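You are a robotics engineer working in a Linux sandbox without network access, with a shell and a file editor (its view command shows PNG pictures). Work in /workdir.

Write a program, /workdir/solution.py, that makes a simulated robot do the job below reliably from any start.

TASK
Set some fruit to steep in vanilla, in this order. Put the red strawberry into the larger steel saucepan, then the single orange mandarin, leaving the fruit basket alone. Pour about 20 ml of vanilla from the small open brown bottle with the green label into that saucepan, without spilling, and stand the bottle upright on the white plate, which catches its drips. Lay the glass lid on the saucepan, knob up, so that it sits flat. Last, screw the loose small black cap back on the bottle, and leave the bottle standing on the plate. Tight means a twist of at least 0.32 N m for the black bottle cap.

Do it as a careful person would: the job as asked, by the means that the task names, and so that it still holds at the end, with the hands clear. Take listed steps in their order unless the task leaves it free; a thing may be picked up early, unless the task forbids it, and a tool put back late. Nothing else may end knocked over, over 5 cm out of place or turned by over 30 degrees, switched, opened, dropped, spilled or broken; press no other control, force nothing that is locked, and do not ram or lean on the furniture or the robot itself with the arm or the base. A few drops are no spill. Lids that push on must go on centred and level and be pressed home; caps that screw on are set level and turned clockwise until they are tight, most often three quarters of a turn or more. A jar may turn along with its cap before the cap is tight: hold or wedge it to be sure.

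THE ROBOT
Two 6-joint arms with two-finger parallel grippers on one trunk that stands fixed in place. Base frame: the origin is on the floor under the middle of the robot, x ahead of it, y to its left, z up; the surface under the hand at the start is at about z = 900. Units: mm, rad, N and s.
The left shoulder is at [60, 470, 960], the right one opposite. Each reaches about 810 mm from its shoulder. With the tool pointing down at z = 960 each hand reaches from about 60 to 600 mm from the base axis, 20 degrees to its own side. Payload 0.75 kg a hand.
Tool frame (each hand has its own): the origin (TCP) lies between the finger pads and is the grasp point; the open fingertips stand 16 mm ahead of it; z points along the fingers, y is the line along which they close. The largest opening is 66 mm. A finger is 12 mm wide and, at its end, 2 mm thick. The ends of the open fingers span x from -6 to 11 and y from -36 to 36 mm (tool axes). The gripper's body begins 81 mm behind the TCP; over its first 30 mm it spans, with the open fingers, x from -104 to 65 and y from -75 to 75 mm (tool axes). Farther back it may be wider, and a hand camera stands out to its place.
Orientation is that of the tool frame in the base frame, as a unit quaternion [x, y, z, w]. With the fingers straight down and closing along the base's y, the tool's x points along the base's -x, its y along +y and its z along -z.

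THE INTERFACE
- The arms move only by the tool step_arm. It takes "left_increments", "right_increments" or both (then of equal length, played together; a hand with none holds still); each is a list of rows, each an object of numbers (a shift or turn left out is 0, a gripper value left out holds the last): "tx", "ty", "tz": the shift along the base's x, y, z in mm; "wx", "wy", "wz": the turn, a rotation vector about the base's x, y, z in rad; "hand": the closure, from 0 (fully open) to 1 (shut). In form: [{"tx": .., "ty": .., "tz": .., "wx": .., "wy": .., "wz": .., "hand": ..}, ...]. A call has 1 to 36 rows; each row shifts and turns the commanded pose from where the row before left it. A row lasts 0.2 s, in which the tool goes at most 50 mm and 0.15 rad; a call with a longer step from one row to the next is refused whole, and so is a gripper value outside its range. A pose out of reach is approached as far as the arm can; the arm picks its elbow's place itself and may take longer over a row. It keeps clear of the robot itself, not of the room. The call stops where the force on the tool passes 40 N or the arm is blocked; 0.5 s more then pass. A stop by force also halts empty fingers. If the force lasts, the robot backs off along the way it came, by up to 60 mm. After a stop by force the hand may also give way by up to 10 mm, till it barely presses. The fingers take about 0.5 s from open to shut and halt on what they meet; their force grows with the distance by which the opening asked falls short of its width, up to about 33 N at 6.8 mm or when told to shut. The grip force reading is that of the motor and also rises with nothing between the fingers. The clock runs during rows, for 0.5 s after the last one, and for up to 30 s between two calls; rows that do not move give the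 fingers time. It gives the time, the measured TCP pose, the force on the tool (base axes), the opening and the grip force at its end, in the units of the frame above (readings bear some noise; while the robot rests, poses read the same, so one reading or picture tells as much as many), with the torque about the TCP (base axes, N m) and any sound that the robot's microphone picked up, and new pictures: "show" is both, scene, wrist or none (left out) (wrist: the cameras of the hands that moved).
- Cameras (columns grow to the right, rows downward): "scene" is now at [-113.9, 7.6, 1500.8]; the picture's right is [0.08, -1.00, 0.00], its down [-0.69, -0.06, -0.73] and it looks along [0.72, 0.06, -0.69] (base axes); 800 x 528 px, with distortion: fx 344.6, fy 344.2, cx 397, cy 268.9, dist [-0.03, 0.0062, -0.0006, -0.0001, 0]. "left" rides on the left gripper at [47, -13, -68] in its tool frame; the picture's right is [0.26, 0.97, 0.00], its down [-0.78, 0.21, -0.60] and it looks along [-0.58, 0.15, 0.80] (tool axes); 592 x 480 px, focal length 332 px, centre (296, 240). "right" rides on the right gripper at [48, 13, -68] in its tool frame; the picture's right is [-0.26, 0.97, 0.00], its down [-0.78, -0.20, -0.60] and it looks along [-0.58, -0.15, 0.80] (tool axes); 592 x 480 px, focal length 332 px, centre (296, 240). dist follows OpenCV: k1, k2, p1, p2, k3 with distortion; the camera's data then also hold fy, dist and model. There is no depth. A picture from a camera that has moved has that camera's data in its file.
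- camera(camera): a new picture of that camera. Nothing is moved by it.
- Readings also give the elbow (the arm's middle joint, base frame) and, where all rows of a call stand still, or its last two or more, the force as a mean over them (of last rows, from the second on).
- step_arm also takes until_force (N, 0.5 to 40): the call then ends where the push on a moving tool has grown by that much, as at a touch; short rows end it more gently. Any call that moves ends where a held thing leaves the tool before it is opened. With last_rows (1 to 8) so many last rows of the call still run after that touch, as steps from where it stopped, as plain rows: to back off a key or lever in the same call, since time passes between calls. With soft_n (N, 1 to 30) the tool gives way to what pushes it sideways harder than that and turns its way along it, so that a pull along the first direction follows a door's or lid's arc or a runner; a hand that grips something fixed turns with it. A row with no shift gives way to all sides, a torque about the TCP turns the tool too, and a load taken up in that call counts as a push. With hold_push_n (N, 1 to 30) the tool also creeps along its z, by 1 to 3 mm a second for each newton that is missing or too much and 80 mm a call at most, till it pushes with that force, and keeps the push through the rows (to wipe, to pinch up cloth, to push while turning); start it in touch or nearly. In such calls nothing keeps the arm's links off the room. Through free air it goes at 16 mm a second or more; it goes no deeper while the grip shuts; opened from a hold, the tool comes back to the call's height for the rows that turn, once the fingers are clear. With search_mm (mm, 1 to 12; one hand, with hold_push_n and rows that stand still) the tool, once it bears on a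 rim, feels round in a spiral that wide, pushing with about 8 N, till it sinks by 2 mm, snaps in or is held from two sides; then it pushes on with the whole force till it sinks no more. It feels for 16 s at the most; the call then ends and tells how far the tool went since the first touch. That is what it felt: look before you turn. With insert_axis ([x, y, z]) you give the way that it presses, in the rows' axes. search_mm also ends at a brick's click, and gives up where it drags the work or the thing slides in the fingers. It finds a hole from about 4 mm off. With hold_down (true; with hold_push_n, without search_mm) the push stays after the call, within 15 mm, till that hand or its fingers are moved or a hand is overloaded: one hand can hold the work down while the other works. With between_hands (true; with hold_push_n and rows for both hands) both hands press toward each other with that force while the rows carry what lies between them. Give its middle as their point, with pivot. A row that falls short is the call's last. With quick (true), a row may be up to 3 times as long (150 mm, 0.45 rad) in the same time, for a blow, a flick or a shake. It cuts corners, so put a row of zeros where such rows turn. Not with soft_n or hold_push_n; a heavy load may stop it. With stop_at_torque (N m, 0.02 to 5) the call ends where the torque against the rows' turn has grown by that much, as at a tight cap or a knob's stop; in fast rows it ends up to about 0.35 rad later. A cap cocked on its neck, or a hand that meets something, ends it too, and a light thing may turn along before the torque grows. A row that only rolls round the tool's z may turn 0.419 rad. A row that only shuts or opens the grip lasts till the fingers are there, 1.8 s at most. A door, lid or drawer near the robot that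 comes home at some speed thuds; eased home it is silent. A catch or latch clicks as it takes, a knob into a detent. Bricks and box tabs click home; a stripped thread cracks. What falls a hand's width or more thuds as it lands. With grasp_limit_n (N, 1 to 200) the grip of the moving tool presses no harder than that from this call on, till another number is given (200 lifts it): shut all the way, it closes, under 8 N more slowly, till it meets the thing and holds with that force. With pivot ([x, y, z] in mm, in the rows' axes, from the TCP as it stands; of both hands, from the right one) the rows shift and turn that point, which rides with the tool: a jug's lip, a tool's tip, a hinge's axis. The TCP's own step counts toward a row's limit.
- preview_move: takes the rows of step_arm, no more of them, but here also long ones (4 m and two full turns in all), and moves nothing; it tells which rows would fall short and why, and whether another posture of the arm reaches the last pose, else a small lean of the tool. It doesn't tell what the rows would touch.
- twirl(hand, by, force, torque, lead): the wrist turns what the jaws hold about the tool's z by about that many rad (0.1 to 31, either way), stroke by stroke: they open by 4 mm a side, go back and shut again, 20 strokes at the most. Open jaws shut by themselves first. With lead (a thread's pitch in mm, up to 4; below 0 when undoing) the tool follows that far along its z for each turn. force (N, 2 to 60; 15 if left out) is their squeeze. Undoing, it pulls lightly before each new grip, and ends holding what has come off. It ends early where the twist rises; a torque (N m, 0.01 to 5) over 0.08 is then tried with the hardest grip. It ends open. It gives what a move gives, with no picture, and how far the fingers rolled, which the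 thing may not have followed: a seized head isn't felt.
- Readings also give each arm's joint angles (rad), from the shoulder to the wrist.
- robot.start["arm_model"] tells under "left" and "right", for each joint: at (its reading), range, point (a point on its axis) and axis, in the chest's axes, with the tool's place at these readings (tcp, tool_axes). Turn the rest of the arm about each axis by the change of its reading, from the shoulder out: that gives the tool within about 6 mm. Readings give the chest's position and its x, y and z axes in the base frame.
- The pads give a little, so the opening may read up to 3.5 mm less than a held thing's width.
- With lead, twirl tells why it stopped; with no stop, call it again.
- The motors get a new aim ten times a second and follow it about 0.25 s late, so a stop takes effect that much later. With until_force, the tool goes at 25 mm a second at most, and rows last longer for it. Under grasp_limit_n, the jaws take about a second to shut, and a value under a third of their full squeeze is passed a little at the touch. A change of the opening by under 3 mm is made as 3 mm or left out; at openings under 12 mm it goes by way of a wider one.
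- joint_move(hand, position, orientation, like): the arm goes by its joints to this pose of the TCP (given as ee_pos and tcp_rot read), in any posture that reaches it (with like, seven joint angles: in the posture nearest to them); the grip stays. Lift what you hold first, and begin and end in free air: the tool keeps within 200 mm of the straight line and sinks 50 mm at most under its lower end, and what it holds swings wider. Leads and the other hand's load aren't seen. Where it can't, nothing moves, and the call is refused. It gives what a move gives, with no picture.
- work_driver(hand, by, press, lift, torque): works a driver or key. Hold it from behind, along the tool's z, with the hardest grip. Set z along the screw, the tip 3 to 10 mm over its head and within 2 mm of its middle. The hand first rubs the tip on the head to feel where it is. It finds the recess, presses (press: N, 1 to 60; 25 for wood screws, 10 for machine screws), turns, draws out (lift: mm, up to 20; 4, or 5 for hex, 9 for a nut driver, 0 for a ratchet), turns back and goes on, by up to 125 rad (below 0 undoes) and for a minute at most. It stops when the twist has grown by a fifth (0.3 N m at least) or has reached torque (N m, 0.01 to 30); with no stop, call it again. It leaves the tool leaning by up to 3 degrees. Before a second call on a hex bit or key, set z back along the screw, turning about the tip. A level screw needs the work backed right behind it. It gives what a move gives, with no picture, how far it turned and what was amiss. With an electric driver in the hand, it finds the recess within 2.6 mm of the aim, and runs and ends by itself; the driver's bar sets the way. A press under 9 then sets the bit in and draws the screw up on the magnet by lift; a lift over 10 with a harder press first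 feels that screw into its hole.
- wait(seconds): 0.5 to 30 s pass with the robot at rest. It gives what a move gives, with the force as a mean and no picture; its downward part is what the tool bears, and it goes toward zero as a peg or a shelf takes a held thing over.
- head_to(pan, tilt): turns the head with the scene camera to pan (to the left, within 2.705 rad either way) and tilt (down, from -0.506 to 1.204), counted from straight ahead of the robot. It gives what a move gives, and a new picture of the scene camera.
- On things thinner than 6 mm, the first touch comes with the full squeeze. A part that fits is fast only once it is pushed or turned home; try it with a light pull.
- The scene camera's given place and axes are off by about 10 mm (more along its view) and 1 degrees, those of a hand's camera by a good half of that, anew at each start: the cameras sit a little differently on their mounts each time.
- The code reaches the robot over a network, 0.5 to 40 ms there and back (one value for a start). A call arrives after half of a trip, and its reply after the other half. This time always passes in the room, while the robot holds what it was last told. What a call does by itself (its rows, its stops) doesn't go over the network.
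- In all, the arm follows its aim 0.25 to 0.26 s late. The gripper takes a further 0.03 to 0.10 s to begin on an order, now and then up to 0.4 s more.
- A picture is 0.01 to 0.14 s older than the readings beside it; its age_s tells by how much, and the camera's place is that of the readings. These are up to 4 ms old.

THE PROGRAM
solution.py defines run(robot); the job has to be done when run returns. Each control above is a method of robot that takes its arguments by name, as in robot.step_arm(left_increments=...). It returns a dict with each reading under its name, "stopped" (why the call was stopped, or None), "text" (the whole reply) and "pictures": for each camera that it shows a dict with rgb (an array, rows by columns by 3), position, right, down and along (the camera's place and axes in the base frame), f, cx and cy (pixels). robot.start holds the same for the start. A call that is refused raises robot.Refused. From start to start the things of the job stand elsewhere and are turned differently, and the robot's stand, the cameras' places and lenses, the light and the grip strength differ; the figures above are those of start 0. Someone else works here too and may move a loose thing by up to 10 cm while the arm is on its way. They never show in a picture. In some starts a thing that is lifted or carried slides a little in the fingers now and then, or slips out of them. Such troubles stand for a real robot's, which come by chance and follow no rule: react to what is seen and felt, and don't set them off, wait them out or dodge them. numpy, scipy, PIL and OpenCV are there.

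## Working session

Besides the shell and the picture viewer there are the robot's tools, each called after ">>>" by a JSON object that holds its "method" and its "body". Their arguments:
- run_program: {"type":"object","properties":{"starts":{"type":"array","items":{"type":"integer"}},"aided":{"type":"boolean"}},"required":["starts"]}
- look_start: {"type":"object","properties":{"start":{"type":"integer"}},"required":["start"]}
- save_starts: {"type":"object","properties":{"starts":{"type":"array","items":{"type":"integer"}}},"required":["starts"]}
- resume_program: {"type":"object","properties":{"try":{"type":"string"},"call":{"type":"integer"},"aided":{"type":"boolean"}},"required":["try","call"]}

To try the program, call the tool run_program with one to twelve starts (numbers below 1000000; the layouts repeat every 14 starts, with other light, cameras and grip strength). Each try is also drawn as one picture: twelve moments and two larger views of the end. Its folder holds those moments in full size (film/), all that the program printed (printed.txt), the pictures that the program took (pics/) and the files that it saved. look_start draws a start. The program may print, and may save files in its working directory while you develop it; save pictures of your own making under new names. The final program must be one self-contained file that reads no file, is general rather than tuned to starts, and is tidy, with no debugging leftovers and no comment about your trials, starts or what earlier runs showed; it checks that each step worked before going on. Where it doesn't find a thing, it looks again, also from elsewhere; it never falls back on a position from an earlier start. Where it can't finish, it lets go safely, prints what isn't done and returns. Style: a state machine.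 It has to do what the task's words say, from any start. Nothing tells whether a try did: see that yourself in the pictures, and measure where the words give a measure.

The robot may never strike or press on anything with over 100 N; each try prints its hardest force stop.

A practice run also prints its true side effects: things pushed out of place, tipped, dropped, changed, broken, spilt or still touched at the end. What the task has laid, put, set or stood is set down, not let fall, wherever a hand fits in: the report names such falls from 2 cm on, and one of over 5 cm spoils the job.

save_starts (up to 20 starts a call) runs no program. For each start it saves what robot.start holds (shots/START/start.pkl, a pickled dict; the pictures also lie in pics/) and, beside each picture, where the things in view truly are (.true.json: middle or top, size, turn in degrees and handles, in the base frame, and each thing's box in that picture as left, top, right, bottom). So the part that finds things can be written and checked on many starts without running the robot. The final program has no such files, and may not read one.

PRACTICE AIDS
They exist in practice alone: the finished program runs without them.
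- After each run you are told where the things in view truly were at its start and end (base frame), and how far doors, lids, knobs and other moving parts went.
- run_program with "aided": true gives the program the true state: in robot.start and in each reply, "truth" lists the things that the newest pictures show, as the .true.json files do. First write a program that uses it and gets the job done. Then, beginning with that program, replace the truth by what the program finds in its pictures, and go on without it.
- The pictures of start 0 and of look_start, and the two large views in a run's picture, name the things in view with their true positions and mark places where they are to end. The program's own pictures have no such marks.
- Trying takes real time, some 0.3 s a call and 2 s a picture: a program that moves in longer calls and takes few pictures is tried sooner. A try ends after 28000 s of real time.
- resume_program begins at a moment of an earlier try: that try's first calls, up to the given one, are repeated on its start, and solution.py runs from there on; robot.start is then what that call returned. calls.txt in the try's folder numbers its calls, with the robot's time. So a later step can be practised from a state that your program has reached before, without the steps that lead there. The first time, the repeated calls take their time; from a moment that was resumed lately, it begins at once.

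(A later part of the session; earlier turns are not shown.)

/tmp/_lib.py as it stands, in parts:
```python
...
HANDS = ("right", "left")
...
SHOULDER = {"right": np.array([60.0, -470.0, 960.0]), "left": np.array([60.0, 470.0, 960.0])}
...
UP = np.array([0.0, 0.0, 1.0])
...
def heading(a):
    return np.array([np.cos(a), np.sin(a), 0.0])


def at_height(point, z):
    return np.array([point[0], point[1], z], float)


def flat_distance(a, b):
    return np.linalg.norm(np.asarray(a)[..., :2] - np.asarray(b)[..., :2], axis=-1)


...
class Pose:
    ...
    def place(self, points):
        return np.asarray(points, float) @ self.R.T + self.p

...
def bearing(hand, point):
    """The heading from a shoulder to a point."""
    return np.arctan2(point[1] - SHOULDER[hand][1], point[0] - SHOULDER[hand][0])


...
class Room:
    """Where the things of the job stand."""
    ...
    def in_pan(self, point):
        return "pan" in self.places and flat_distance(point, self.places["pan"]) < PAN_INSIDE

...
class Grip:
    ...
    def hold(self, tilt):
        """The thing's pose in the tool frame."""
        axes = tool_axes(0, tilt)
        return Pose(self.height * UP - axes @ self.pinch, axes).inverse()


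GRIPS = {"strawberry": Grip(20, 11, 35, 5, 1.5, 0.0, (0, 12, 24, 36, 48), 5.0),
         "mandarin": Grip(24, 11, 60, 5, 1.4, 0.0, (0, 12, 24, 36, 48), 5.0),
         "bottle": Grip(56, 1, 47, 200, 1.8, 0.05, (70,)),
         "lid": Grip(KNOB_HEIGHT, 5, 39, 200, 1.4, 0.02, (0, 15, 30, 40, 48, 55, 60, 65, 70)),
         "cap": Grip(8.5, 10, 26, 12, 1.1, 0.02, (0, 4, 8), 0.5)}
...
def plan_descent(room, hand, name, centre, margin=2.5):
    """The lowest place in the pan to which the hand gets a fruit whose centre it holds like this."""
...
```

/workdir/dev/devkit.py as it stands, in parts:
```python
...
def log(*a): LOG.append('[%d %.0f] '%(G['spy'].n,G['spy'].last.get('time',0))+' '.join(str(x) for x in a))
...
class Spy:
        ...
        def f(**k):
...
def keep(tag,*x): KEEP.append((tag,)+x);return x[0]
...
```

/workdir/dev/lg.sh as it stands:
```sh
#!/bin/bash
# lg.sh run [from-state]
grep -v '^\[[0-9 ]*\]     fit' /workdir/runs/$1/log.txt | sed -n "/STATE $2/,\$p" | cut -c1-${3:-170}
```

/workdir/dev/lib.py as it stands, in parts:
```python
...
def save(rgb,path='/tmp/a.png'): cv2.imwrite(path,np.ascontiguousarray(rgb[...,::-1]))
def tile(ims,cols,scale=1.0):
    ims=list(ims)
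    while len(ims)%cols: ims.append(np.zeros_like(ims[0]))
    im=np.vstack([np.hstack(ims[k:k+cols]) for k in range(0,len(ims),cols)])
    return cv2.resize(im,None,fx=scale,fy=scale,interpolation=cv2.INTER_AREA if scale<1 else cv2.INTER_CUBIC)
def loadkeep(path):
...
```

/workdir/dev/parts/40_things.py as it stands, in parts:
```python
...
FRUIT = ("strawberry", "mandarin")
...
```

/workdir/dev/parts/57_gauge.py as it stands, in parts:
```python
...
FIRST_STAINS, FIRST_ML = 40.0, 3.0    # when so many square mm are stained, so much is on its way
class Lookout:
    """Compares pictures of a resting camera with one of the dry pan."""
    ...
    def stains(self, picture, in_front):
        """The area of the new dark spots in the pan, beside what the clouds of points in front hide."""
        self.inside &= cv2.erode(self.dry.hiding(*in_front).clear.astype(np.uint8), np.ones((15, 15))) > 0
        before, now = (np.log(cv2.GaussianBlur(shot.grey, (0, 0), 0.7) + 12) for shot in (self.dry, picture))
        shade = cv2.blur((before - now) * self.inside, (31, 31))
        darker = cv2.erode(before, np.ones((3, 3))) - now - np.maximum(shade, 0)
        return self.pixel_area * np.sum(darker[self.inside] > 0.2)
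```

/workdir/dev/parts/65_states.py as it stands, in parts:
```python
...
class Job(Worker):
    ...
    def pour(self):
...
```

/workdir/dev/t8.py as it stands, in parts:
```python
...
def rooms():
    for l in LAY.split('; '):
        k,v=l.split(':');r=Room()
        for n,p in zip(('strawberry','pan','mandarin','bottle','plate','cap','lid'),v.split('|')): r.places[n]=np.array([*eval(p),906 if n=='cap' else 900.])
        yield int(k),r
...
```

>>> {"method": "run_program", "body": {"starts": [0,7,8,9], "aided": true}}

```text
start 0: the program ran to its end; ended at 286 s after 184 calls; force stops 2, the hardest at 40 N; side effects: vanilla bottle tipped; spilled 54 ml or g; vanilla bottle is still touched; something was spilt; strawberry does not stay where it was left; mandarin does not stay where it was left; picture: runs/028_start0/film.png
truly, at the start (base frame, mm): strawberry middle [351.0, -232.0, 922.0], turned 55.0 degrees; saucepan middle [693.0, 30.0, 949.0], turned 0.0 degrees; mandarin middle [563.0, 234.0, 923.0], turned -156.0 degrees; vanilla extract bottle middle [431.0, -210.0, 962.0], turned -119.0 degrees; side plate middle [395.0, -10.0, 910.0], turned -90.0 degrees; saucepan lid middle [401.0, 246.0, 929.0], turned -12.0 degrees; silicone spatula middle [430.0, 500.0, 906.0], turned -90.0 degrees; hob power key middle [644.0, 505.0, 903.0], slid to -0.0 (shut 0.0, open 2.0); ramekin middle [650.0, -410.0, 923.0], turned -90.0 degrees; hob plus key middle [644.0, 542.0, 903.0], slid to -0.0 (shut 0.0, open 2.0); hob minus key middle [644.0, 570.0, 903.0], slid to -0.0 (shut 0.0, open 2.0)
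truly, at the end (base frame, mm): strawberry middle [617.0, 53.0, 922.0], turned 147.0 degrees; saucepan middle [692.0, 30.0, 949.0], turned 0.0 degrees; mandarin middle [559.0, 26.0, 938.0], turned 144.0 degrees; vanilla extract bottle middle [443.0, -453.0, 1072.0], turned -132.0 degrees; side plate middle [395.0, -10.0, 910.0], turned -90.0 degrees; saucepan lid middle [401.0, 246.0, 929.0], turned -12.0 degrees; ramekin middle [650.0, -410.0, 923.0], turned -90.0 degrees; silicone spatula middle [430.0, 500.0, 906.0], turned -90.0 degrees; whisk middle [730.0, -290.0, 927.0], turned 3.0 degrees; ramekin middle [780.0, -420.0, 923.0], turned -90.0 degrees; teaspoon middle [680.0, -200.0, 907.0], turned -4.0 degrees; black bottle cap middle [395.0, -62.0, 914.0], turned -90.0 degrees; top baking drawer middle [495.0, 365.0, 756.0], slid to 0.0 (shut 0.0, open 380.0)
truly, parts that move: hob power key slides from 0 (shut) to 2 (open) mm: -0 at the start, -0 to -0 on the way, -0 at the end; hob plus key slides from 0 (shut) to 2 (open) mm: -0 at the start, -0 to -0 on the way, -0 at the end; hob minus key slides from 0 (shut) to 2 (open) mm: -0 at the start, -0 to -0 on the way, -0 at the end; top baking drawer slides from 0 (shut) to 380 (open) mm: 0 at the start, 0 to 0 on the way, 0 at the end; dial turns from 0 (shut) to 355 (open) degrees: 0 at the start, 0 to 0 on the way, 0 at the end; front right ring key slides from 0 (shut) to 2 (open) mm: -0 at the start, -0 to -0 on the way, -0 at the end; second baking drawer slides from 0 (shut) to 380 (open) mm: 0 at the start, 0 to 0 on the way, 0 at the end
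[179 262] poured 19.74232702774937
sim 286 s, real 504 s

start 7: the program ran to its end; ended at 353 s after 238 calls; force stops 1, the hardest at 40 N; side effects: vanilla bottle tipped; spilled 42 ml or g; vanilla bottle is still touched; something was spilt; mandarin does not stay where it was left; mandarin was let fall 4 cm into its place; picture: runs/028_start7/film.png
truly, at the start (base frame, mm): strawberry middle [329.0, -232.0, 922.0], turned 114.0 degrees; saucepan middle [698.0, 15.0, 949.0], turned -1.0 degrees; mandarin middle [556.0, 245.0, 923.0], turned 94.0 degrees; vanilla extract bottle middle [470.0, -316.0, 962.0], turned 145.0 degrees; side plate middle [377.0, -18.0, 910.0], turned 177.0 degrees; saucepan lid middle [400.0, 228.0, 929.0], turned -5.0 degrees; black bottle cap middle [325.0, -15.0, 914.0], turned 177.0 degrees; silicone spatula middle [430.0, 500.0, 906.0], turned -90.0 degrees
truly, at the end (base frame, mm): strawberry middle [643.0, -34.0, 921.0], turned 145.0 degrees; saucepan middle [698.0, 15.0, 949.0], turned 0.0 degrees; mandarin middle [625.0, 21.0, 934.0], turned 137.0 degrees; vanilla extract bottle middle [434.0, -457.0, 1070.0], turned -31.0 degrees; side plate middle [377.0, -18.0, 910.0], turned 177.0 degrees; saucepan lid middle [400.0, 228.0, 929.0], turned -5.0 degrees; ramekin middle [650.0, -410.0, 923.0], turned -90.0 degrees; silicone spatula middle [430.0, 500.0, 906.0], turned -90.0 degrees; whisk middle [730.0, -290.0, 927.0], turned 3.0 degrees; ramekin middle [780.0, -420.0, 923.0], turned -90.0 degrees; hob power key middle [644.0, 505.0, 903.0], slid to -0.0 (shut 0.0, open 2.0); teaspoon middle [680.0, -200.0, 907.0], turned -4.0 degrees; hob plus key middle [644.0, 542.0, 903.0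], slid to -0.0 (shut 0.0, open 2.0); hob minus key middle [644.0, 570.0, 903.0], slid to -0.0 (shut 0.0, open 2.0); back right ring key middle [644.0, 607.0, 903.0], slid to -0.0 (shut 0.0, open 2.0); top baking drawer middle [495.0, 365.0, 756.0], slid to 0.0 (shut 0.0, open 380.0)
truly, parts that move: hob power key slides from 0 (shut) to 2 (open) mm: -0 at the start, -0 to -0 on the way, -0 at the end; hob plus key slides from 0 (shut) to 2 (open) mm: -0 at the start, -0 to -0 on the way, -0 at the end; hob minus key slides from 0 (shut) to 2 (open) mm: -0 at the start, -0 to -0 on the way, -0 at the end; back right ring key slides from 0 (shut) to 2 (open) mm: -0 at the start, -0 to -0 on the way, -0 at the end; top baking drawer slides from 0 (shut) to 380 (open) mm: 0 at the start, 0 to 0 on the way, 0 at the end; front right ring key slides from 0 (shut) to 2 (open) mm: -0 at the start, -0 to -0 on the way, -0 at the end; dial turns from 0 (shut) to 355 (open) degrees: 0 at the start, 0 to 0 on the way, 0 at the end; back left ring key slides from 0 (shut) to 2 (open) mm: -0 at the start, -0 to -0 on the way, -0 at the end
[233 328] poured 19.193993238219093
sim 353 s, real 590 s

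start 8: the program ran to its end; ended at 232 s after 154 calls; force stops 0; side effects: vanilla bottle tipped; spilled 54 ml or g; vanilla bottle is still touched; something was spilt; strawberry was let fall 4 cm into its place; picture: runs/028_start8/film.png
truly, at the start (base frame, mm): strawberry middle [424.0, -285.0, 922.0], turned -128.0 degrees; saucepan middle [693.0, -20.0, 949.0], turned 0.0 degrees; mandarin middle [569.0, 125.0, 923.0], turned 4.0 degrees; vanilla extract bottle middle [541.0, -335.0, 962.0], turned 170.0 degrees; side plate middle [373.0, -114.0, 910.0], turned 18.0 degrees; saucepan lid middle [390.0, 205.0, 929.0], turned 176.0 degrees; silicone spatula middle [430.0, 450.0, 906.0], turned -90.0 degrees; black bottle cap middle [422.0, -98.0, 914.0], turned 18.0 degrees
truly, at the end (base frame, mm): saucepan middle [693.0, -20.0, 949.0], turned 0.0 degrees; mandarin middle [569.0, 125.0, 923.0], turned 4.0 degrees; vanilla extract bottle middle [428.0, -457.0, 1068.0], turned -58.0 degrees; side plate middle [373.0, -114.0, 910.0], turned 18.0 degrees; saucepan lid middle [390.0, 205.0, 929.0], turned 176.0 degrees; ramekin middle [650.0, -460.0, 923.0], turned -90.0 degrees; silicone spatula middle [430.0, 450.0, 906.0], turned -90.0 degrees; whisk middle [730.0, -340.0, 927.0], turned 3.0 degrees; teaspoon middle [680.0, -250.0, 907.0], turned -4.0 degrees; ramekin middle [780.0, -470.0, 923.0], turned -90.0 degrees; black bottle cap middle [422.0, -98.0, 914.0], turned 18.0 degrees; hob plus key middle [644.0, 492.0, 903.0], slid to -0.0 (shut 0.0, open 2.0); hob minus key middle [644.0, 520.0, 903.0], slid to -0.0 (shut 0.0, open 2.0); back right ring key middle [644.0, 557.0, 903.0], slid to -0.0 (shut 0.0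, open 2.0); front right ring key middle [644.0, 583.0, 903.0], slid to -0.0 (shut 0.0, open 2.0); spoon middle [690.0, -185.0, 909.0], turned 2.0 degrees
truly, parts that move: hob power key slides from 0 (shut) to 2 (open) mm: -0 at the start, -0 to -0 on the way, -0 at the end; hob plus key slides from 0 (shut) to 2 (open) mm: -0 at the start, -0 to -0 on the way, -0 at the end; hob minus key slides from 0 (shut) to 2 (open) mm: -0 at the start, -0 to -0 on the way, -0 at the end; back right ring key slides from 0 (shut) to 2 (open) mm: -0 at the start, -0 to -0 on the way, -0 at the end; front right ring key slides from 0 (shut) to 2 (open) mm: -0 at the start, -0 to -0 on the way, -0 at the end; back left ring key slides from 0 (shut) to 2 (open) mm: -0 at the start, -0 to -0 on the way, -0 at the end; front left ring key slides from 0 (shut) to 2 (open) mm: -0 at the start, -0 to -0 on the way, -0 at the end; top baking drawer slides from 0 (shut) to 380 (open) mm: 0 at the start, 0 to 0 on the way, 0 at the end
lower_fruit: the pan has moved
[149 208] poured 17.472152577004067
sim 232 s, real 349 s

start 9: the program ran to its end; ended at 296 s after 187 calls; force stops 2, the hardest at 40 N; side effects: vanilla bottle tipped; spilled 47 ml or g; vanilla bottle is still touched; something was spilt; mandarin does not stay where it was left; mandarin was let fall 5 cm into its place; picture: runs/028_start9/film.png
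truly, at the start (base frame, mm): strawberry middle [294.0, -306.0, 922.0], turned -5.0 degrees; saucepan middle [693.0, -20.0, 949.0], turned 0.0 degrees; mandarin middle [563.0, 222.0, 923.0], turned 162.0 degrees; vanilla extract bottle middle [545.0, -209.0, 962.0], turned -132.0 degrees; side plate middle [395.0, -60.0, 910.0], turned -90.0 degrees; saucepan lid middle [362.0, 186.0, 929.0], turned -171.0 degrees; silicone spatula middle [430.0, 450.0, 906.0], turned -90.0 degrees; ramekin middle [650.0, -460.0, 923.0], turned -90.0 degrees; hob power key middle [644.0, 455.0, 903.0], slid to -0.0 (shut 0.0, open 2.0); hob plus key middle [644.0, 492.0, 903.0], slid to -0.0 (shut 0.0, open 2.0); hob minus key middle [644.0, 520.0, 903.0], slid to -0.0 (shut 0.0, open 2.0); back right ring key middle [644.0, 557.0, 903.0], slid to -0.0 (shut 0.0, open 2.0); front right ring key middle [644.0, 583.0, 903.0], slid to -0.0 (shut 0.0, open 2.0); black bottle cap middle [395.0, -112.0, 914.0], turned -90.0 degrees; back left ring key middle [644.0, 609.0, 903.0], slid to -0.0 (shut 0.0, open 2.0)
truly, at the end (base frame, mm): strawberry middle [628.0, -68.0, 922.0], turned 49.0 degrees; saucepan middle [693.0, -20.0, 949.0], turned 1.0 degrees; mandarin middle [591.0, 12.0, 930.0], turned 113.0 degrees; vanilla extract bottle middle [435.0, -455.0, 1077.0], turned -134.0 degrees; side plate middle [395.0, -60.0, 910.0], turned -90.0 degrees; saucepan lid middle [362.0, 186.0, 929.0], turned -171.0 degrees; ramekin middle [650.0, -460.0, 923.0], turned -90.0 degrees; silicone spatula middle [430.0, 450.0, 906.0], turned -90.0 degrees; whisk middle [730.0, -340.0, 927.0], turned 3.0 degrees; teaspoon middle [680.0, -250.0, 907.0], turned -4.0 degrees; black bottle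 cap middle [395.0, -112.0, 914.0], turned -90.0 degrees; ramekin middle [780.0, -470.0, 923.0], turned -90.0 degrees; spoon middle [690.0, -185.0, 909.0], turned 2.0 degrees
truly, parts that move: hob power key slides from 0 (shut) to 2 (open) mm: -0 at the start, -0 to -0 on the way, -0 at the end; hob plus key slides from 0 (shut) to 2 (open) mm: -0 at the start, -0 to -0 on the way, -0 at the end; hob minus key slides from 0 (shut) to 2 (open) mm: -0 at the start, -0 to -0 on the way, -0 at the end; back right ring key slides from 0 (shut) to 2 (open) mm: -0 at the start, -0 to -0 on the way, -0 at the end; front right ring key slides from 0 (shut) to 2 (open) mm: -0 at the start, -0 to -0 on the way, -0 at the end; back left ring key slides from 0 (shut) to 2 (open) mm: -0 at the start, -0 to -0 on the way, -0 at the end; top baking drawer slides from 0 (shut) to 380 (open) mm: 0 at the start, 0 to 0 on the way, 0 at the end; dial turns from 0 (shut) to 355 (open) degrees: 0 at the start, 0 to 0 on the way, 0 at the end
[182 271] poured 21.016853904553685
sim 296 s, real 534 s
```

```bash
cd /workdir/dev; for s in 8 9 7; do echo == $s; ./lg.sh 028_start$s take_fruit 150 | sed '/STATE take_bottle/,$d' | grep -v 'settled\|align'; done; for s in 0 7 8 9; do grep pouring ../runs/028_start$s/log.txt | awk '{printf "%s:%s ",$5,$7}'; echo; done; grep 'TRUTH moved mand' ../runs/026_start31/log.txt | cut -c1-75 | awk 'NR%4==0'
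```

```text
== 8
[43 61] STATE take_fruit
[46 83]   sight strawberry [ 429.2 -281.9  900. ] truth ([424.0, -285.0, 922.0], 0) [2290]
[55 96]   took strawberry right w35.3 tilt 0 [-0.3  0.7  0.9] [-0.4  0.3  0.2]
[57 98] STATE lower_fruit
[59 101]   sight pan [613.4 -14.9 900. ] truth ([693.0, -20.0, 949.0], 0) [582]
[62 103]   sight pan [617.7 -14.1 900. ] truth ([693.0, -20.0, 949.0], 0) [-30]
[62 103] TROUBLE lower_fruit the pan has moved
[62 103] STATE recover
[64 106] STATE lower_fruit
[66 108]   sight pan [613.5 -15.1 900. ] truth ([693.0, -20.0, 949.0], 0) [703]
[69 111]   sight pan None truth ([693.0, -20.0, 949.0], 0) [-42]
[70 113]   descended fall 41 [ 1.2 -0.   2.8] [ 0.1  0.3 -0.2]
[71 115] TRUTH moved strawberry [584.0, -38.0, 966.0] [576.0, -66.0, 921.0] 99 tcp [array([587.7, -35.3, 972.8]), array([ 351.8,  428.5, 1169.6])]
[74 122] STATE take_fruit
== 9
[43 63] STATE take_fruit
[46 85]   sight strawberry [ 298.5 -306.8  900. ] truth ([294.0, -306.0, 922.0], 0) [1893]
[54 97]   took strawberry right w34.8 tilt 0 [0.6 0.9 1.6] [ 0.2 -0.1  0.2]
[56 98] STATE lower_fruit
[58 102]   sight pan [614.5 -19.9 900. ] truth ([693.0, -20.0, 949.0], 0) [906]
[61 105]   sight pan [615.5 -19.7 900. ] truth ([693.0, -20.0, 949.0], 0) [0]
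[67 113]   descended fall 41 [0.5 0.4 3.6] [-0.1 -0.1 -0.1]
[68 115] TRUTH moved strawberry [586.0, -40.0, 963.0] [568.0, -55.0, 921.0] 100 tcp [array([589.2, -40.5, 971. ]), array([ 350.8,  427.2, 1169.6])]
[69 117] STOP stopped in row 6 (right hand): the force on the tool passed its limit at 40 N (the readings are spans [595, 504]
[72 124] STATE take_fruit
[75 131]   sight mandarin [566.7 221.1 900. ] truth ([563.0, 222.0, 923.0], 0) [1264]
[83 140]   took mandarin left w59.4 tilt 12 [0.8 0.1 1.7] [-0.1  0.2  0.1]
[85 142] STATE lower_fruit
[87 145]   sight pan None truth ([693.0, -20.0, 949.0], 0) [304]
[99 162]   sight pan [613.7 -21.2 900. ] truth ([693.0, -20.0, 949.0], 0) [2543, 2553]
[102 165]   sight pan [612.5 -19.9 900. ] truth ([693.0, -20.0, 949.0], 0) [0]
[108 173]   descended fall 47 [ 0. -2. -3.] [ 0.2  0.4 -0.4]
[109 176] TRUTH moved mandarin [588.0, -1.0, 978.0] [599.0, -8.0, 928.0] 0 tcp [array([ 632.5, -293.1, 1132. ]), array([588.7,   2.9, 987.6])]
[112 185] STOP stopped in row 3 (left hand): the force on the tool passed its limit at 40 N (the readings are  spans [505, 599]
== 7
[43 61] STATE take_fruit
[46 83]   sight strawberry [ 331.  -235.4  900. ] truth ([329.0, -232.0, 922.0], 0) [1426]
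[55 96]   took strawberry right w33.3 tilt 0 [ 1.  -0.   3.3] [-0.  -0.1 -0.6]
[61 104]   lowered strawberry [-0.1 -0.9 -0.1] [-0.   0.1 -0.2]
[64 107] STATE take_fruit
[66 109]   sight strawberry [376.8 -19.3 906. ] truth ([378.0, -16.0, 928.0], 0) [790]
[79 130]   took strawberry left w35.0 tilt 12 [ 1.6 -0.1  3.5] [0.3 0.1 0.1]
[81 131] STATE lower_fruit
[83 134]   sight pan [614.5  15.9 900. ] truth ([698.0, 15.0, 949.0], 0) [977]
[86 137]   sight pan [614.7  16.3 900. ] truth ([698.0, 15.0, 949.0], 0) [0]
[92 145]   descended fall 43 [-0.7  0.6  4.1] [-0.3 -0.3  0.1]
[93 147] TRUTH moved strawberry [591.0, 36.0, 966.0] [598.0, 30.0, 927.0] 0 tcp [array([ 349.8, -428.1, 1164.5]), array([590.2,  35.7, 971.6])]
[94 149] STOP stopped in row 8 (left hand): the force on the tool passed its limit at 40 N (the readings are  spans [498, 595]
[97 156] STATE take_fruit
[99 162]   sight mandarin [552.  243.4 900. ] truth ([556.0, 245.0, 923.0], 0) [1522]
[111 176]   took mandarin left w58.2 tilt 12 [-0.3 -0.4 -0.8] [-0.   0.2 -0.1]
[118 186]   lowered mandarin [ 0.1  0.8 -1.1] [ 0.3  0.1 -0.1]
[121 189] STATE take_fruit
[124 197]   sight mandarin [391.1 -15.3 906. ] truth ([391.0, -13.0, 929.0], 0) [824]
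[135 209]   took mandarin right w59.4 tilt 12 [-0.4 -0.7 -2.4] [-0.1  0.1 -0. ]
[137 210] STATE lower_fruit
[139 213]   sight pan None truth ([698.0, 15.0, 949.0], 0) [502]
[151 231]   sight pan [613.4  15.9 900. ] truth ([698.0, 15.0, 949.0], 0) [2206, 2269]
[154 233]   sight pan [615.6  13.7 900. ] truth ([698.0, 15.0, 949.0], 0) [-14]
[156 237]   descended fall 47 [-1.3 -2.2 -0.3] [-0.1  0.2 -0.1]
[157 238] TRUTH moved mandarin [586.0, -5.0, 973.0] [601.0, 9.0, 928.0] 0 tcp [array([584.8,  -8.1, 989.1]), array([ 631.7,  292.6, 1135.6])]
77.1:18 77.1:12 78.3:5 78.1:21 78.4:21 78.9:32 79.5:9 79.5:6 80.3:17 81.0:0 81.0:26 81.5:12 81.5:6 82.4:6 82.3:6 83.6:5 83.4:60 86.7:3394 
76.9:2 77.2:8 78.1:8 78.2:9 78.5:11 79.1:6 79.1:5 79.6:5 80.8:2 80.6:5 81.1:6 81.1:2 82.1:2 82.1:3 82.7:5 82.6:5 83.8:2 83.8:2 84.1:3 84.4:5 85.1:2 85.6:121 88.6:2987 
77.1:0 77.6:0 77.5:0 77.9:0 79.1:0 78.8:0 79.4:0 79.5:0 80.7:0 80.5:0 80.8:0 81.4:0 81.9:0 81.9:0 82.8:0 83.1:0 83.2:0 84.0:0 84.2:0 84.2:4 85.6:69 87.9:2402 
77.0:0 77.4:0 77.9:0 78.4:0 78.4:0 79.0:2 79.8:2 79.8:2 79.9:2 80.4:2 81.4:2 81.4:2 81.4:6 82.7:2 82.4:0 83.1:0 83.2:0 83.9:37 84.0:261 87.8:2541 
[221 321] TRUTH moved mandarin [580.0, 32.0, 934.0] [584.0, 34.0, 934.0] 94
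[235 341] TRUTH moved mandarin [604.0, 28.0, 934.0] [604.0, 21.0, 934.0] 94
[388 525] TRUTH moved mandarin [607.0, 20.0, 934.0] [611.0, 22.0, 934.0] 94
[405 542] TRUTH moved mandarin [623.0, 9.0, 934.0] [625.0, 5.0, 934.0] 94 t
```

```bash
cd /workdir/dev; ./lg.sh 028_start8 take_fruit 150 | sed -n '/^.74 /,/STATE pour/p' | grep -v 'settled' | head; python v.py 4 0.65 028_start8:76,77,62,69 028_start9:87,102 028_start7:139,154
```

```text
[74 122] STATE take_fruit
[77 131] STATE take_bottle
[80 137]   sight bottle [ 547.8 -329.3  900. ] truth ([541.0, -335.0, 962.0], 0) [1273]
[81 137]   pour options [(np.float64(3.3), 'right', -1, np.float64(-1.5)), (np.float64(3.2), 'right', 1, np.float64(1.4)), (np.float64(11.5), 'left', 
[84 144]   align bottle False [ 0.  -4.9 -2.8] [ 0.  -0.4  0.2] 0.87 0.66 ([541.0, -335.0, 962.0], 0)
[87 147]   align bottle False [-0.4  1.  -0. ] [ 0.3  0.1 -0. ] 0.89 0.70 ([541.0, -335.0, 962.0], 0)
[89 150]   took bottle right w47.0 tilt 70 [ 0.8 -0.4 -0.6] [-0.1  0.2 -0. ]
[91 152]   hold bottle w47.0 [ 0.1  0.5 -0. ] [-0.   0.3  0. ] 0.79 0.56 False ([539.0, -335.0, 979.0], 1)
[91 152] STATE pour
```

View /tmp/a.png

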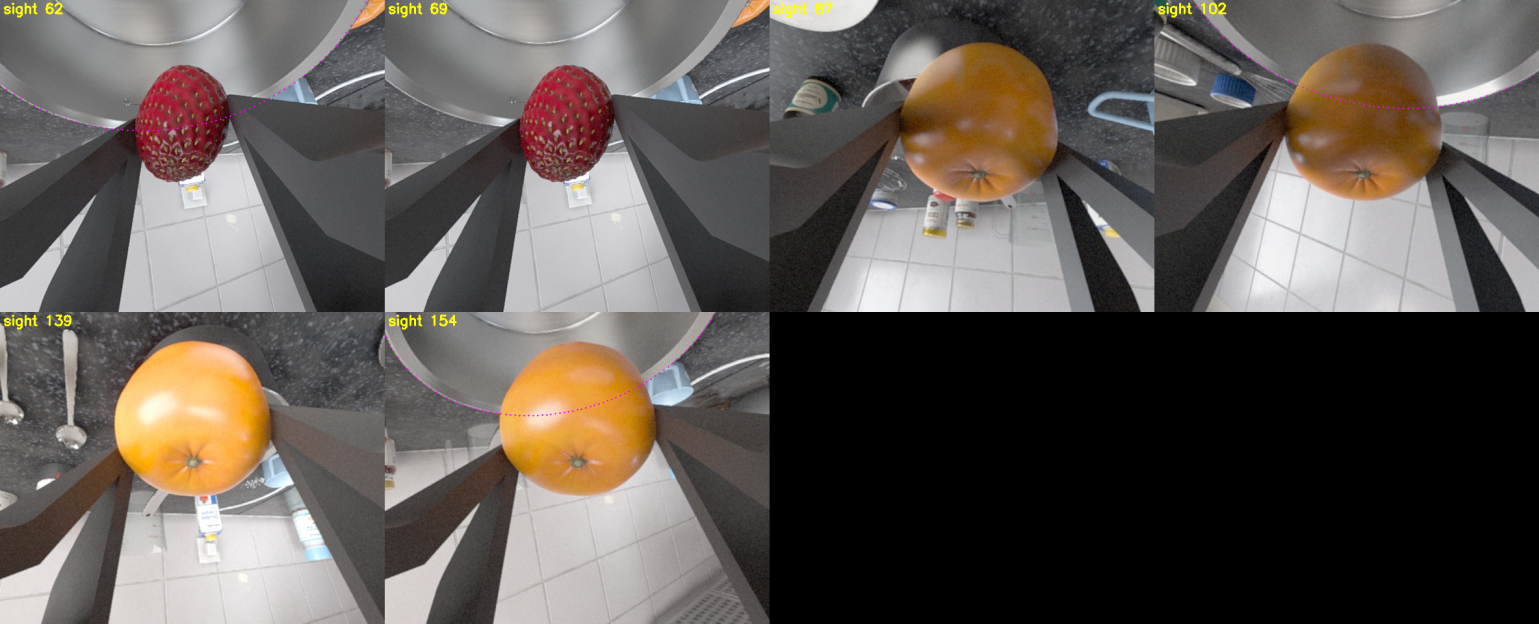

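```bash
cd /workdir/dev; ls ../runs/028_start8/pics | grep '^07[3-7].*png'; python -c "
from lib import *
ims=[cv2.imread(f)[...,::-1] for f in sorted(glob.glob('/workdir/runs/028_start8/pics/07[3-7]*.png'))]
save(tile([cv2.resize((255*(i/255.)**0.7).astype(np.uint8),(592,480)) for i in ims],2,0.9))"
```

```text
074_right.png
```

View /tmp/a.png

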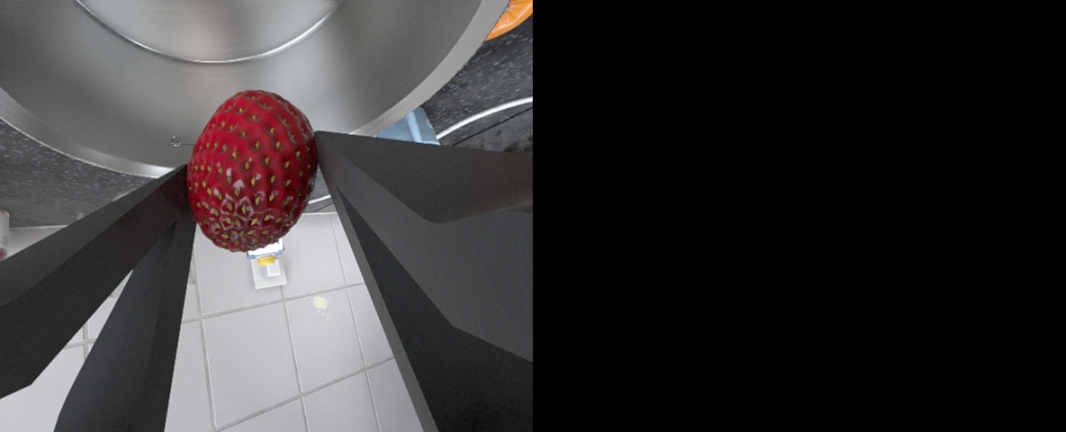

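```bash
cd /workdir/dev; ls ../runs/028_start8/pics | grep 'png' | tr '\n' ' ' | cut -c1-900; python -c "
from lib import *
fs=sorted(glob.glob('/workdir/runs/028_start8/pics/0*.png'));fs=[f for f in fs if 75<=int(f.split('/')[-1][:3])<=84][:2]
print(fs)
ims=[cv2.imread(f)[...,::-1] for f in fs]
save(tile([cv2.resize((255*(i/255.)**0.7).astype(np.uint8),(592,480)) for i in ims],2,0.9))"
```

```text
000_left.png 000_right.png 000_scene.png 004_right.png 006_right.png 008_right.png 014_left.png 016_left.png 018_left.png 023_right.png 026_right.png 028_right.png 031_right.png 033_right.png 035_right.png 039_left.png 041_left.png 043_left.png 046_left.png 048_left.png 050_left.png 051_scene.png 055_right.png 056_scene.png 058_right.png 063_right.png 068_right.png 070_right.png 071_right.png 074_right.png 079_right.png 080_right.png 082_right.png 089_right.png 093_left.png 096_right.png 097_scene.png 101_right.png 104_right.png 108_right.png 109_scene.png 111_left.png 114_right.png 116_left.png 118_left.png 121_left.png 123_left.png 125_left.png 127_left.png 129_left.png 131_left.png 133_left.png 135_left.png 137_left.png 139_left.png 142_left.png 144_left.png 146_left.png 148_left.png 150_left.png 152_left.png 154_left.png 156_left.png 158_left.png 160_left.png 163_left.png 166_left.pn
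['/workdir/runs/028_start8/pics/079_right.png', '/workdir/runs/028_start8/pics/080_right.png']
```

View /tmp/a.png

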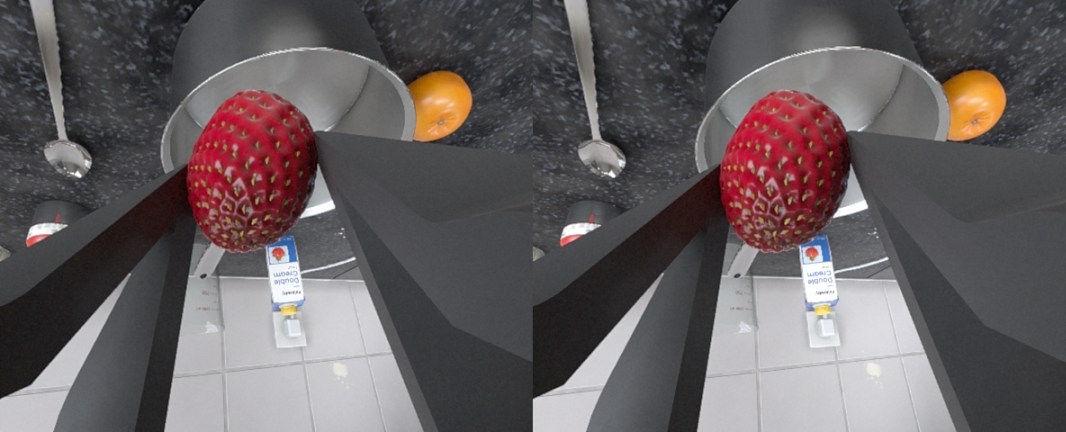

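View /workdir/runs/028_start8/pics/093_left.png

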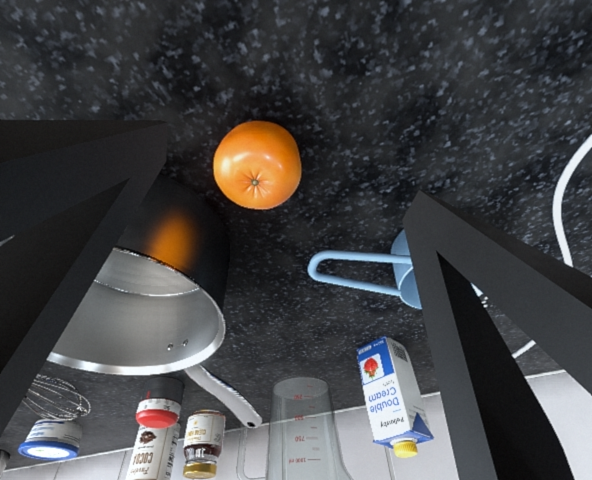

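```bash
cd /workdir/dev
cat t8.py | head -30; cat > t23.py <<'E'
from lib import *
from t8 import rooms
R=rooms()
room=Room();room.places=dict(R[3].places)
for d in (600,640,660,670,680,690,705,720):
    room.places['pan']=at_height(SHOULDER['left']+d*heading(-0.67),900)
    print(d,[round(plan_descent(room,'left',n,GRIPS[n].hold(0).place(GRIPS[n].height*UP)).fall) for n in FRUIT],end='; ')
print()
for k in range(14):
    P=R[k].places;pan=P['pan'];out=[]
    for h in HANDS:
        d=flat_distance(pan,SHOULDER[h]);new=pan-40*heading(bearing(h,pan))
        out.append('%s %.0f gaps %s'%(h[0],d,{n[:4]:round(flat_distance(new,P[n])-84-r) for n,r in (('plate',100),('mandarin',31),('bottle',25),('lid',90))}) if d<745 else '')
    print(k,pan[:2].round(),*out)
E
python t23.py
```

```text
from lib import *
LAY="""0:(351,-232)|(610,30)|(563,234)|(431,-210)|(395,-10)|(395,-62)|(401,246); 1:(339,-162)|(631,138)|(580,300)|(408,-121)|(373,76)|(321,80)|(399,334); 2:(374,39)|(610,230)|(556,432)|(485,-83)|(395,190)|(395,138)|(420,400); 3:(320,-243)|(610,30)|(566,181)|(500,-159)|(395,-10)|(395,-62)|(371,237); 4:(427,-158)|(610,30)|(580,200)|(509,-198)|(395,-10)|(395,-62)|(441,251); 5:(297,-224)|(610,30)|(563,228)|(460,-255)|(373,-12)|(425,-8)|(383,231); 6:(356,-222)|(610,80)|(555,316)|(525,-216)|(360,42)|(358,94)|(387,278); 7:(329,-232)|(615,16)|(556,245)|(470,-316)|(377,-18)|(325,-15)|(400,228); 8:(424,-285)|(610,-20)|(569,125)|(541,-335)|(373,-114)|(422,-98)|(390,205); 9:(294,-306)|(610,-20)|(563,222)|(545,-209)|(395,-60)|(395,-112)|(362,186); 10:(452,-222)|(610,30)|(560,188)|(529,-199)|(395,-10)|(395,-62)|(365,228); 11:(315,-209)|(609,91)|(568,267)|(443,-152)|(374,5)|(322,4)|(403,299); 12:(412,-211)|(610,30)|(551,203)|(480,-210)|(371,-1)|(367,51)|(376,243); 13:(369,-250)|(610,80)|(569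,277)|(414,-123)|(393,65)|(341,60)|(414,305)"""
def rooms():
    for l in LAY.split('; '):
        k,v=l.split(':');r=Room()
        for n,p in zip(('strawberry','pan','mandarin','bottle','plate','cap','lid'),v.split('|')): r.places[n]=np.array([*eval(p),906 if n=='cap' else 900.])
        yield int(k),r
def tl(p): return round(np.degrees(angle_between(p.R[:,2],-UP)))
if __name__=='__main__':
  for k,r in rooms():
    t=time.time();out=[]
    for n in GRIPS:
        o=n[:3]
        for h in HANDS:
            s=plan_grasp(r,h,n)
            if s: o+=' %s%d/%.1f'%(h[0],tl(s.down),s.cost)
        out.append(o)
    t1=time.time()
    for n in ('strawberry','mandarin'):
        for h in HANDS:
            d=plan_descent(r,h,n,np.array([3,0,6.]))
            out.append('%s%s %s'%(n[0],h[0],d and '%.0f@%d'%(d.fall,tl(d.poses[-1]))))
    t2=time.time()
    for h in HANDS:
        p=plan_pouring(r,h,GRIPS['bottle'].hold(np.radians(70)));out.append('P%s %s'%(h[0],p and '%.1f z%.0f t%d w%d'%(p.cost,p.upright.p[2],tl(p.upright),p.way)))
    print(k,'|'.join(out),'%.1f %.1f %.1f'%(t1-t,t2-t1,time.time()-t2))Traceback (most recent call last):
  File "/workdir/dev/t23.py", line 4, in <module>
    room=Room();room.places=dict(R[3].places)
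                                 ~^^^
TypeError: 'generator' object is not subscriptable
```

```bash
cd /workdir/dev; sed -i 's/^R=rooms()/R=dict(rooms())/' t23.py; python t23.py
```

```text
600 [3, 3]; 640 [3, 3]; 660 [3, 6]; 670 [10, 11]; 680 [16, 17]; 690 [23, 21]; 705 [33, 34]; 720 [40, 38]; 
0 [610.  30.] r 743 gaps {'plat': 2, 'mand': 117, 'bott': 151, 'lid': 128} l 704 gaps {'plat': 11, 'mand': 65, 'bott': 194, 'lid': 87}
1 [631. 138.]  l 661 gaps {'plat': 54, 'mand': 28, 'bott': 228, 'lid': 90}
2 [610. 230.]  l 600 gaps {'plat': 3, 'mand': 72, 'bott': 232, 'lid': 43}
3 [610.  30.] r 743 gaps {'plat': 2, 'mand': 63, 'bott': 72, 'lid': 140} l 704 gaps {'plat': 11, 'mand': 12, 'bott': 119, 'lid': 102}
4 [610.  30.] r 743 gaps {'plat': 2, 'mand': 82, 'bott': 104, 'lid': 110} l 704 gaps {'plat': 11, 'mand': 30, 'bott': 153, 'lid': 66}
5 [610.  30.] r 743 gaps {'plat': 24, 'mand': 111, 'bott': 176, 'lid': 128} l 704 gaps {'plat': 32, 'mand': 59, 'bott': 223, 'lid': 89}
6 [610.  80.]  l 674 gaps {'plat': 42, 'mand': 99, 'bott': 214, 'lid': 84}
7 [615.  16.] r 738 gaps {'plat': 24, 'mand': 142, 'bott': 218, 'lid': 128} l 717 gaps {'plat': 31, 'mand': 91, 'bott': 266, 'lid': 88}
8 [610. -20.] r 711 gaps {'plat': 33, 'mand': 56, 'bott': 183, 'lid': 140} l 737 gaps {'plat': 56, 'mand': 4, 'bott': 235, 'lid': 101}
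9 [610. -20.] r 711 gaps {'plat': 1, 'mand': 153, 'bott': 58, 'lid': 143} l 737 gaps {'plat': 13, 'mand': 101, 'bott': 109, 'lid': 108}
10 [610.  30.] r 743 gaps {'plat': 2, 'mand': 71, 'bott': 100, 'lid': 137} l 704 gaps {'plat': 11, 'mand': 19, 'bott': 150, 'lid': 101}
11 [609.  91.]  l 667 gaps {'plat': 45, 'mand': 38, 'bott': 188, 'lid': 80}
12 [610.  30.] r 743 gaps {'plat': 25, 'mand': 87, 'bott': 127, 'lid': 141} l 704 gaps {'plat': 31, 'mand': 36, 'bott': 174, 'lid': 103}
13 [610.  80.]  l 674 gaps {'plat': 4, 'mand': 59, 'bott': 170, 'lid': 86}
```

```bash
cd /workdir/dev; cat > t21.py <<'E'
from lib import *
import sys
ims=[]
for run in sys.argv[1:]:
    K=loadkeep('/workdir/runs/%s/keep.pkl'%run)
    dry=[k for k in K if k[0]=='dry'][-1];pan=dry[2];dry=dry[1]
    ps=[k for k in K if k[0]=='pour']
    lo=Lookout(dry,pan)
    a=[int(lo.stains(k[1],k[3])) for k in ps]
    L=lambda s:np.log(cv2.GaussianBlur(s.grey,(0,0),0.7)+12)
    ys,xs=np.nonzero(lo.inside);c=int(ys.mean()),int(xs.mean())
    crop=lambda im:cv2.resize(np.pad(im,((110,110),(110,110),(0,0)))[c[0]:c[0]+220,c[1]:c[1]+220],(380,380))
    for k in (ps[int(np.argmax(a[:-3]))],ps[-2],):
        d=cv2.erode(L(dry),np.ones((3,3)))-L(k[1]);im=(255*(k[1].rgb/255.)**0.7*(0.5+0.5*lo.inside[...,None])).astype(np.uint8);im[(d>0.2)&lo.inside]=(0,255,255);ims.append(crop(im))
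save(tile(ims,4,1))
E
python t21.py 028_start0 028_start7 028_start8 028_start9
```

```text
(no output)
```

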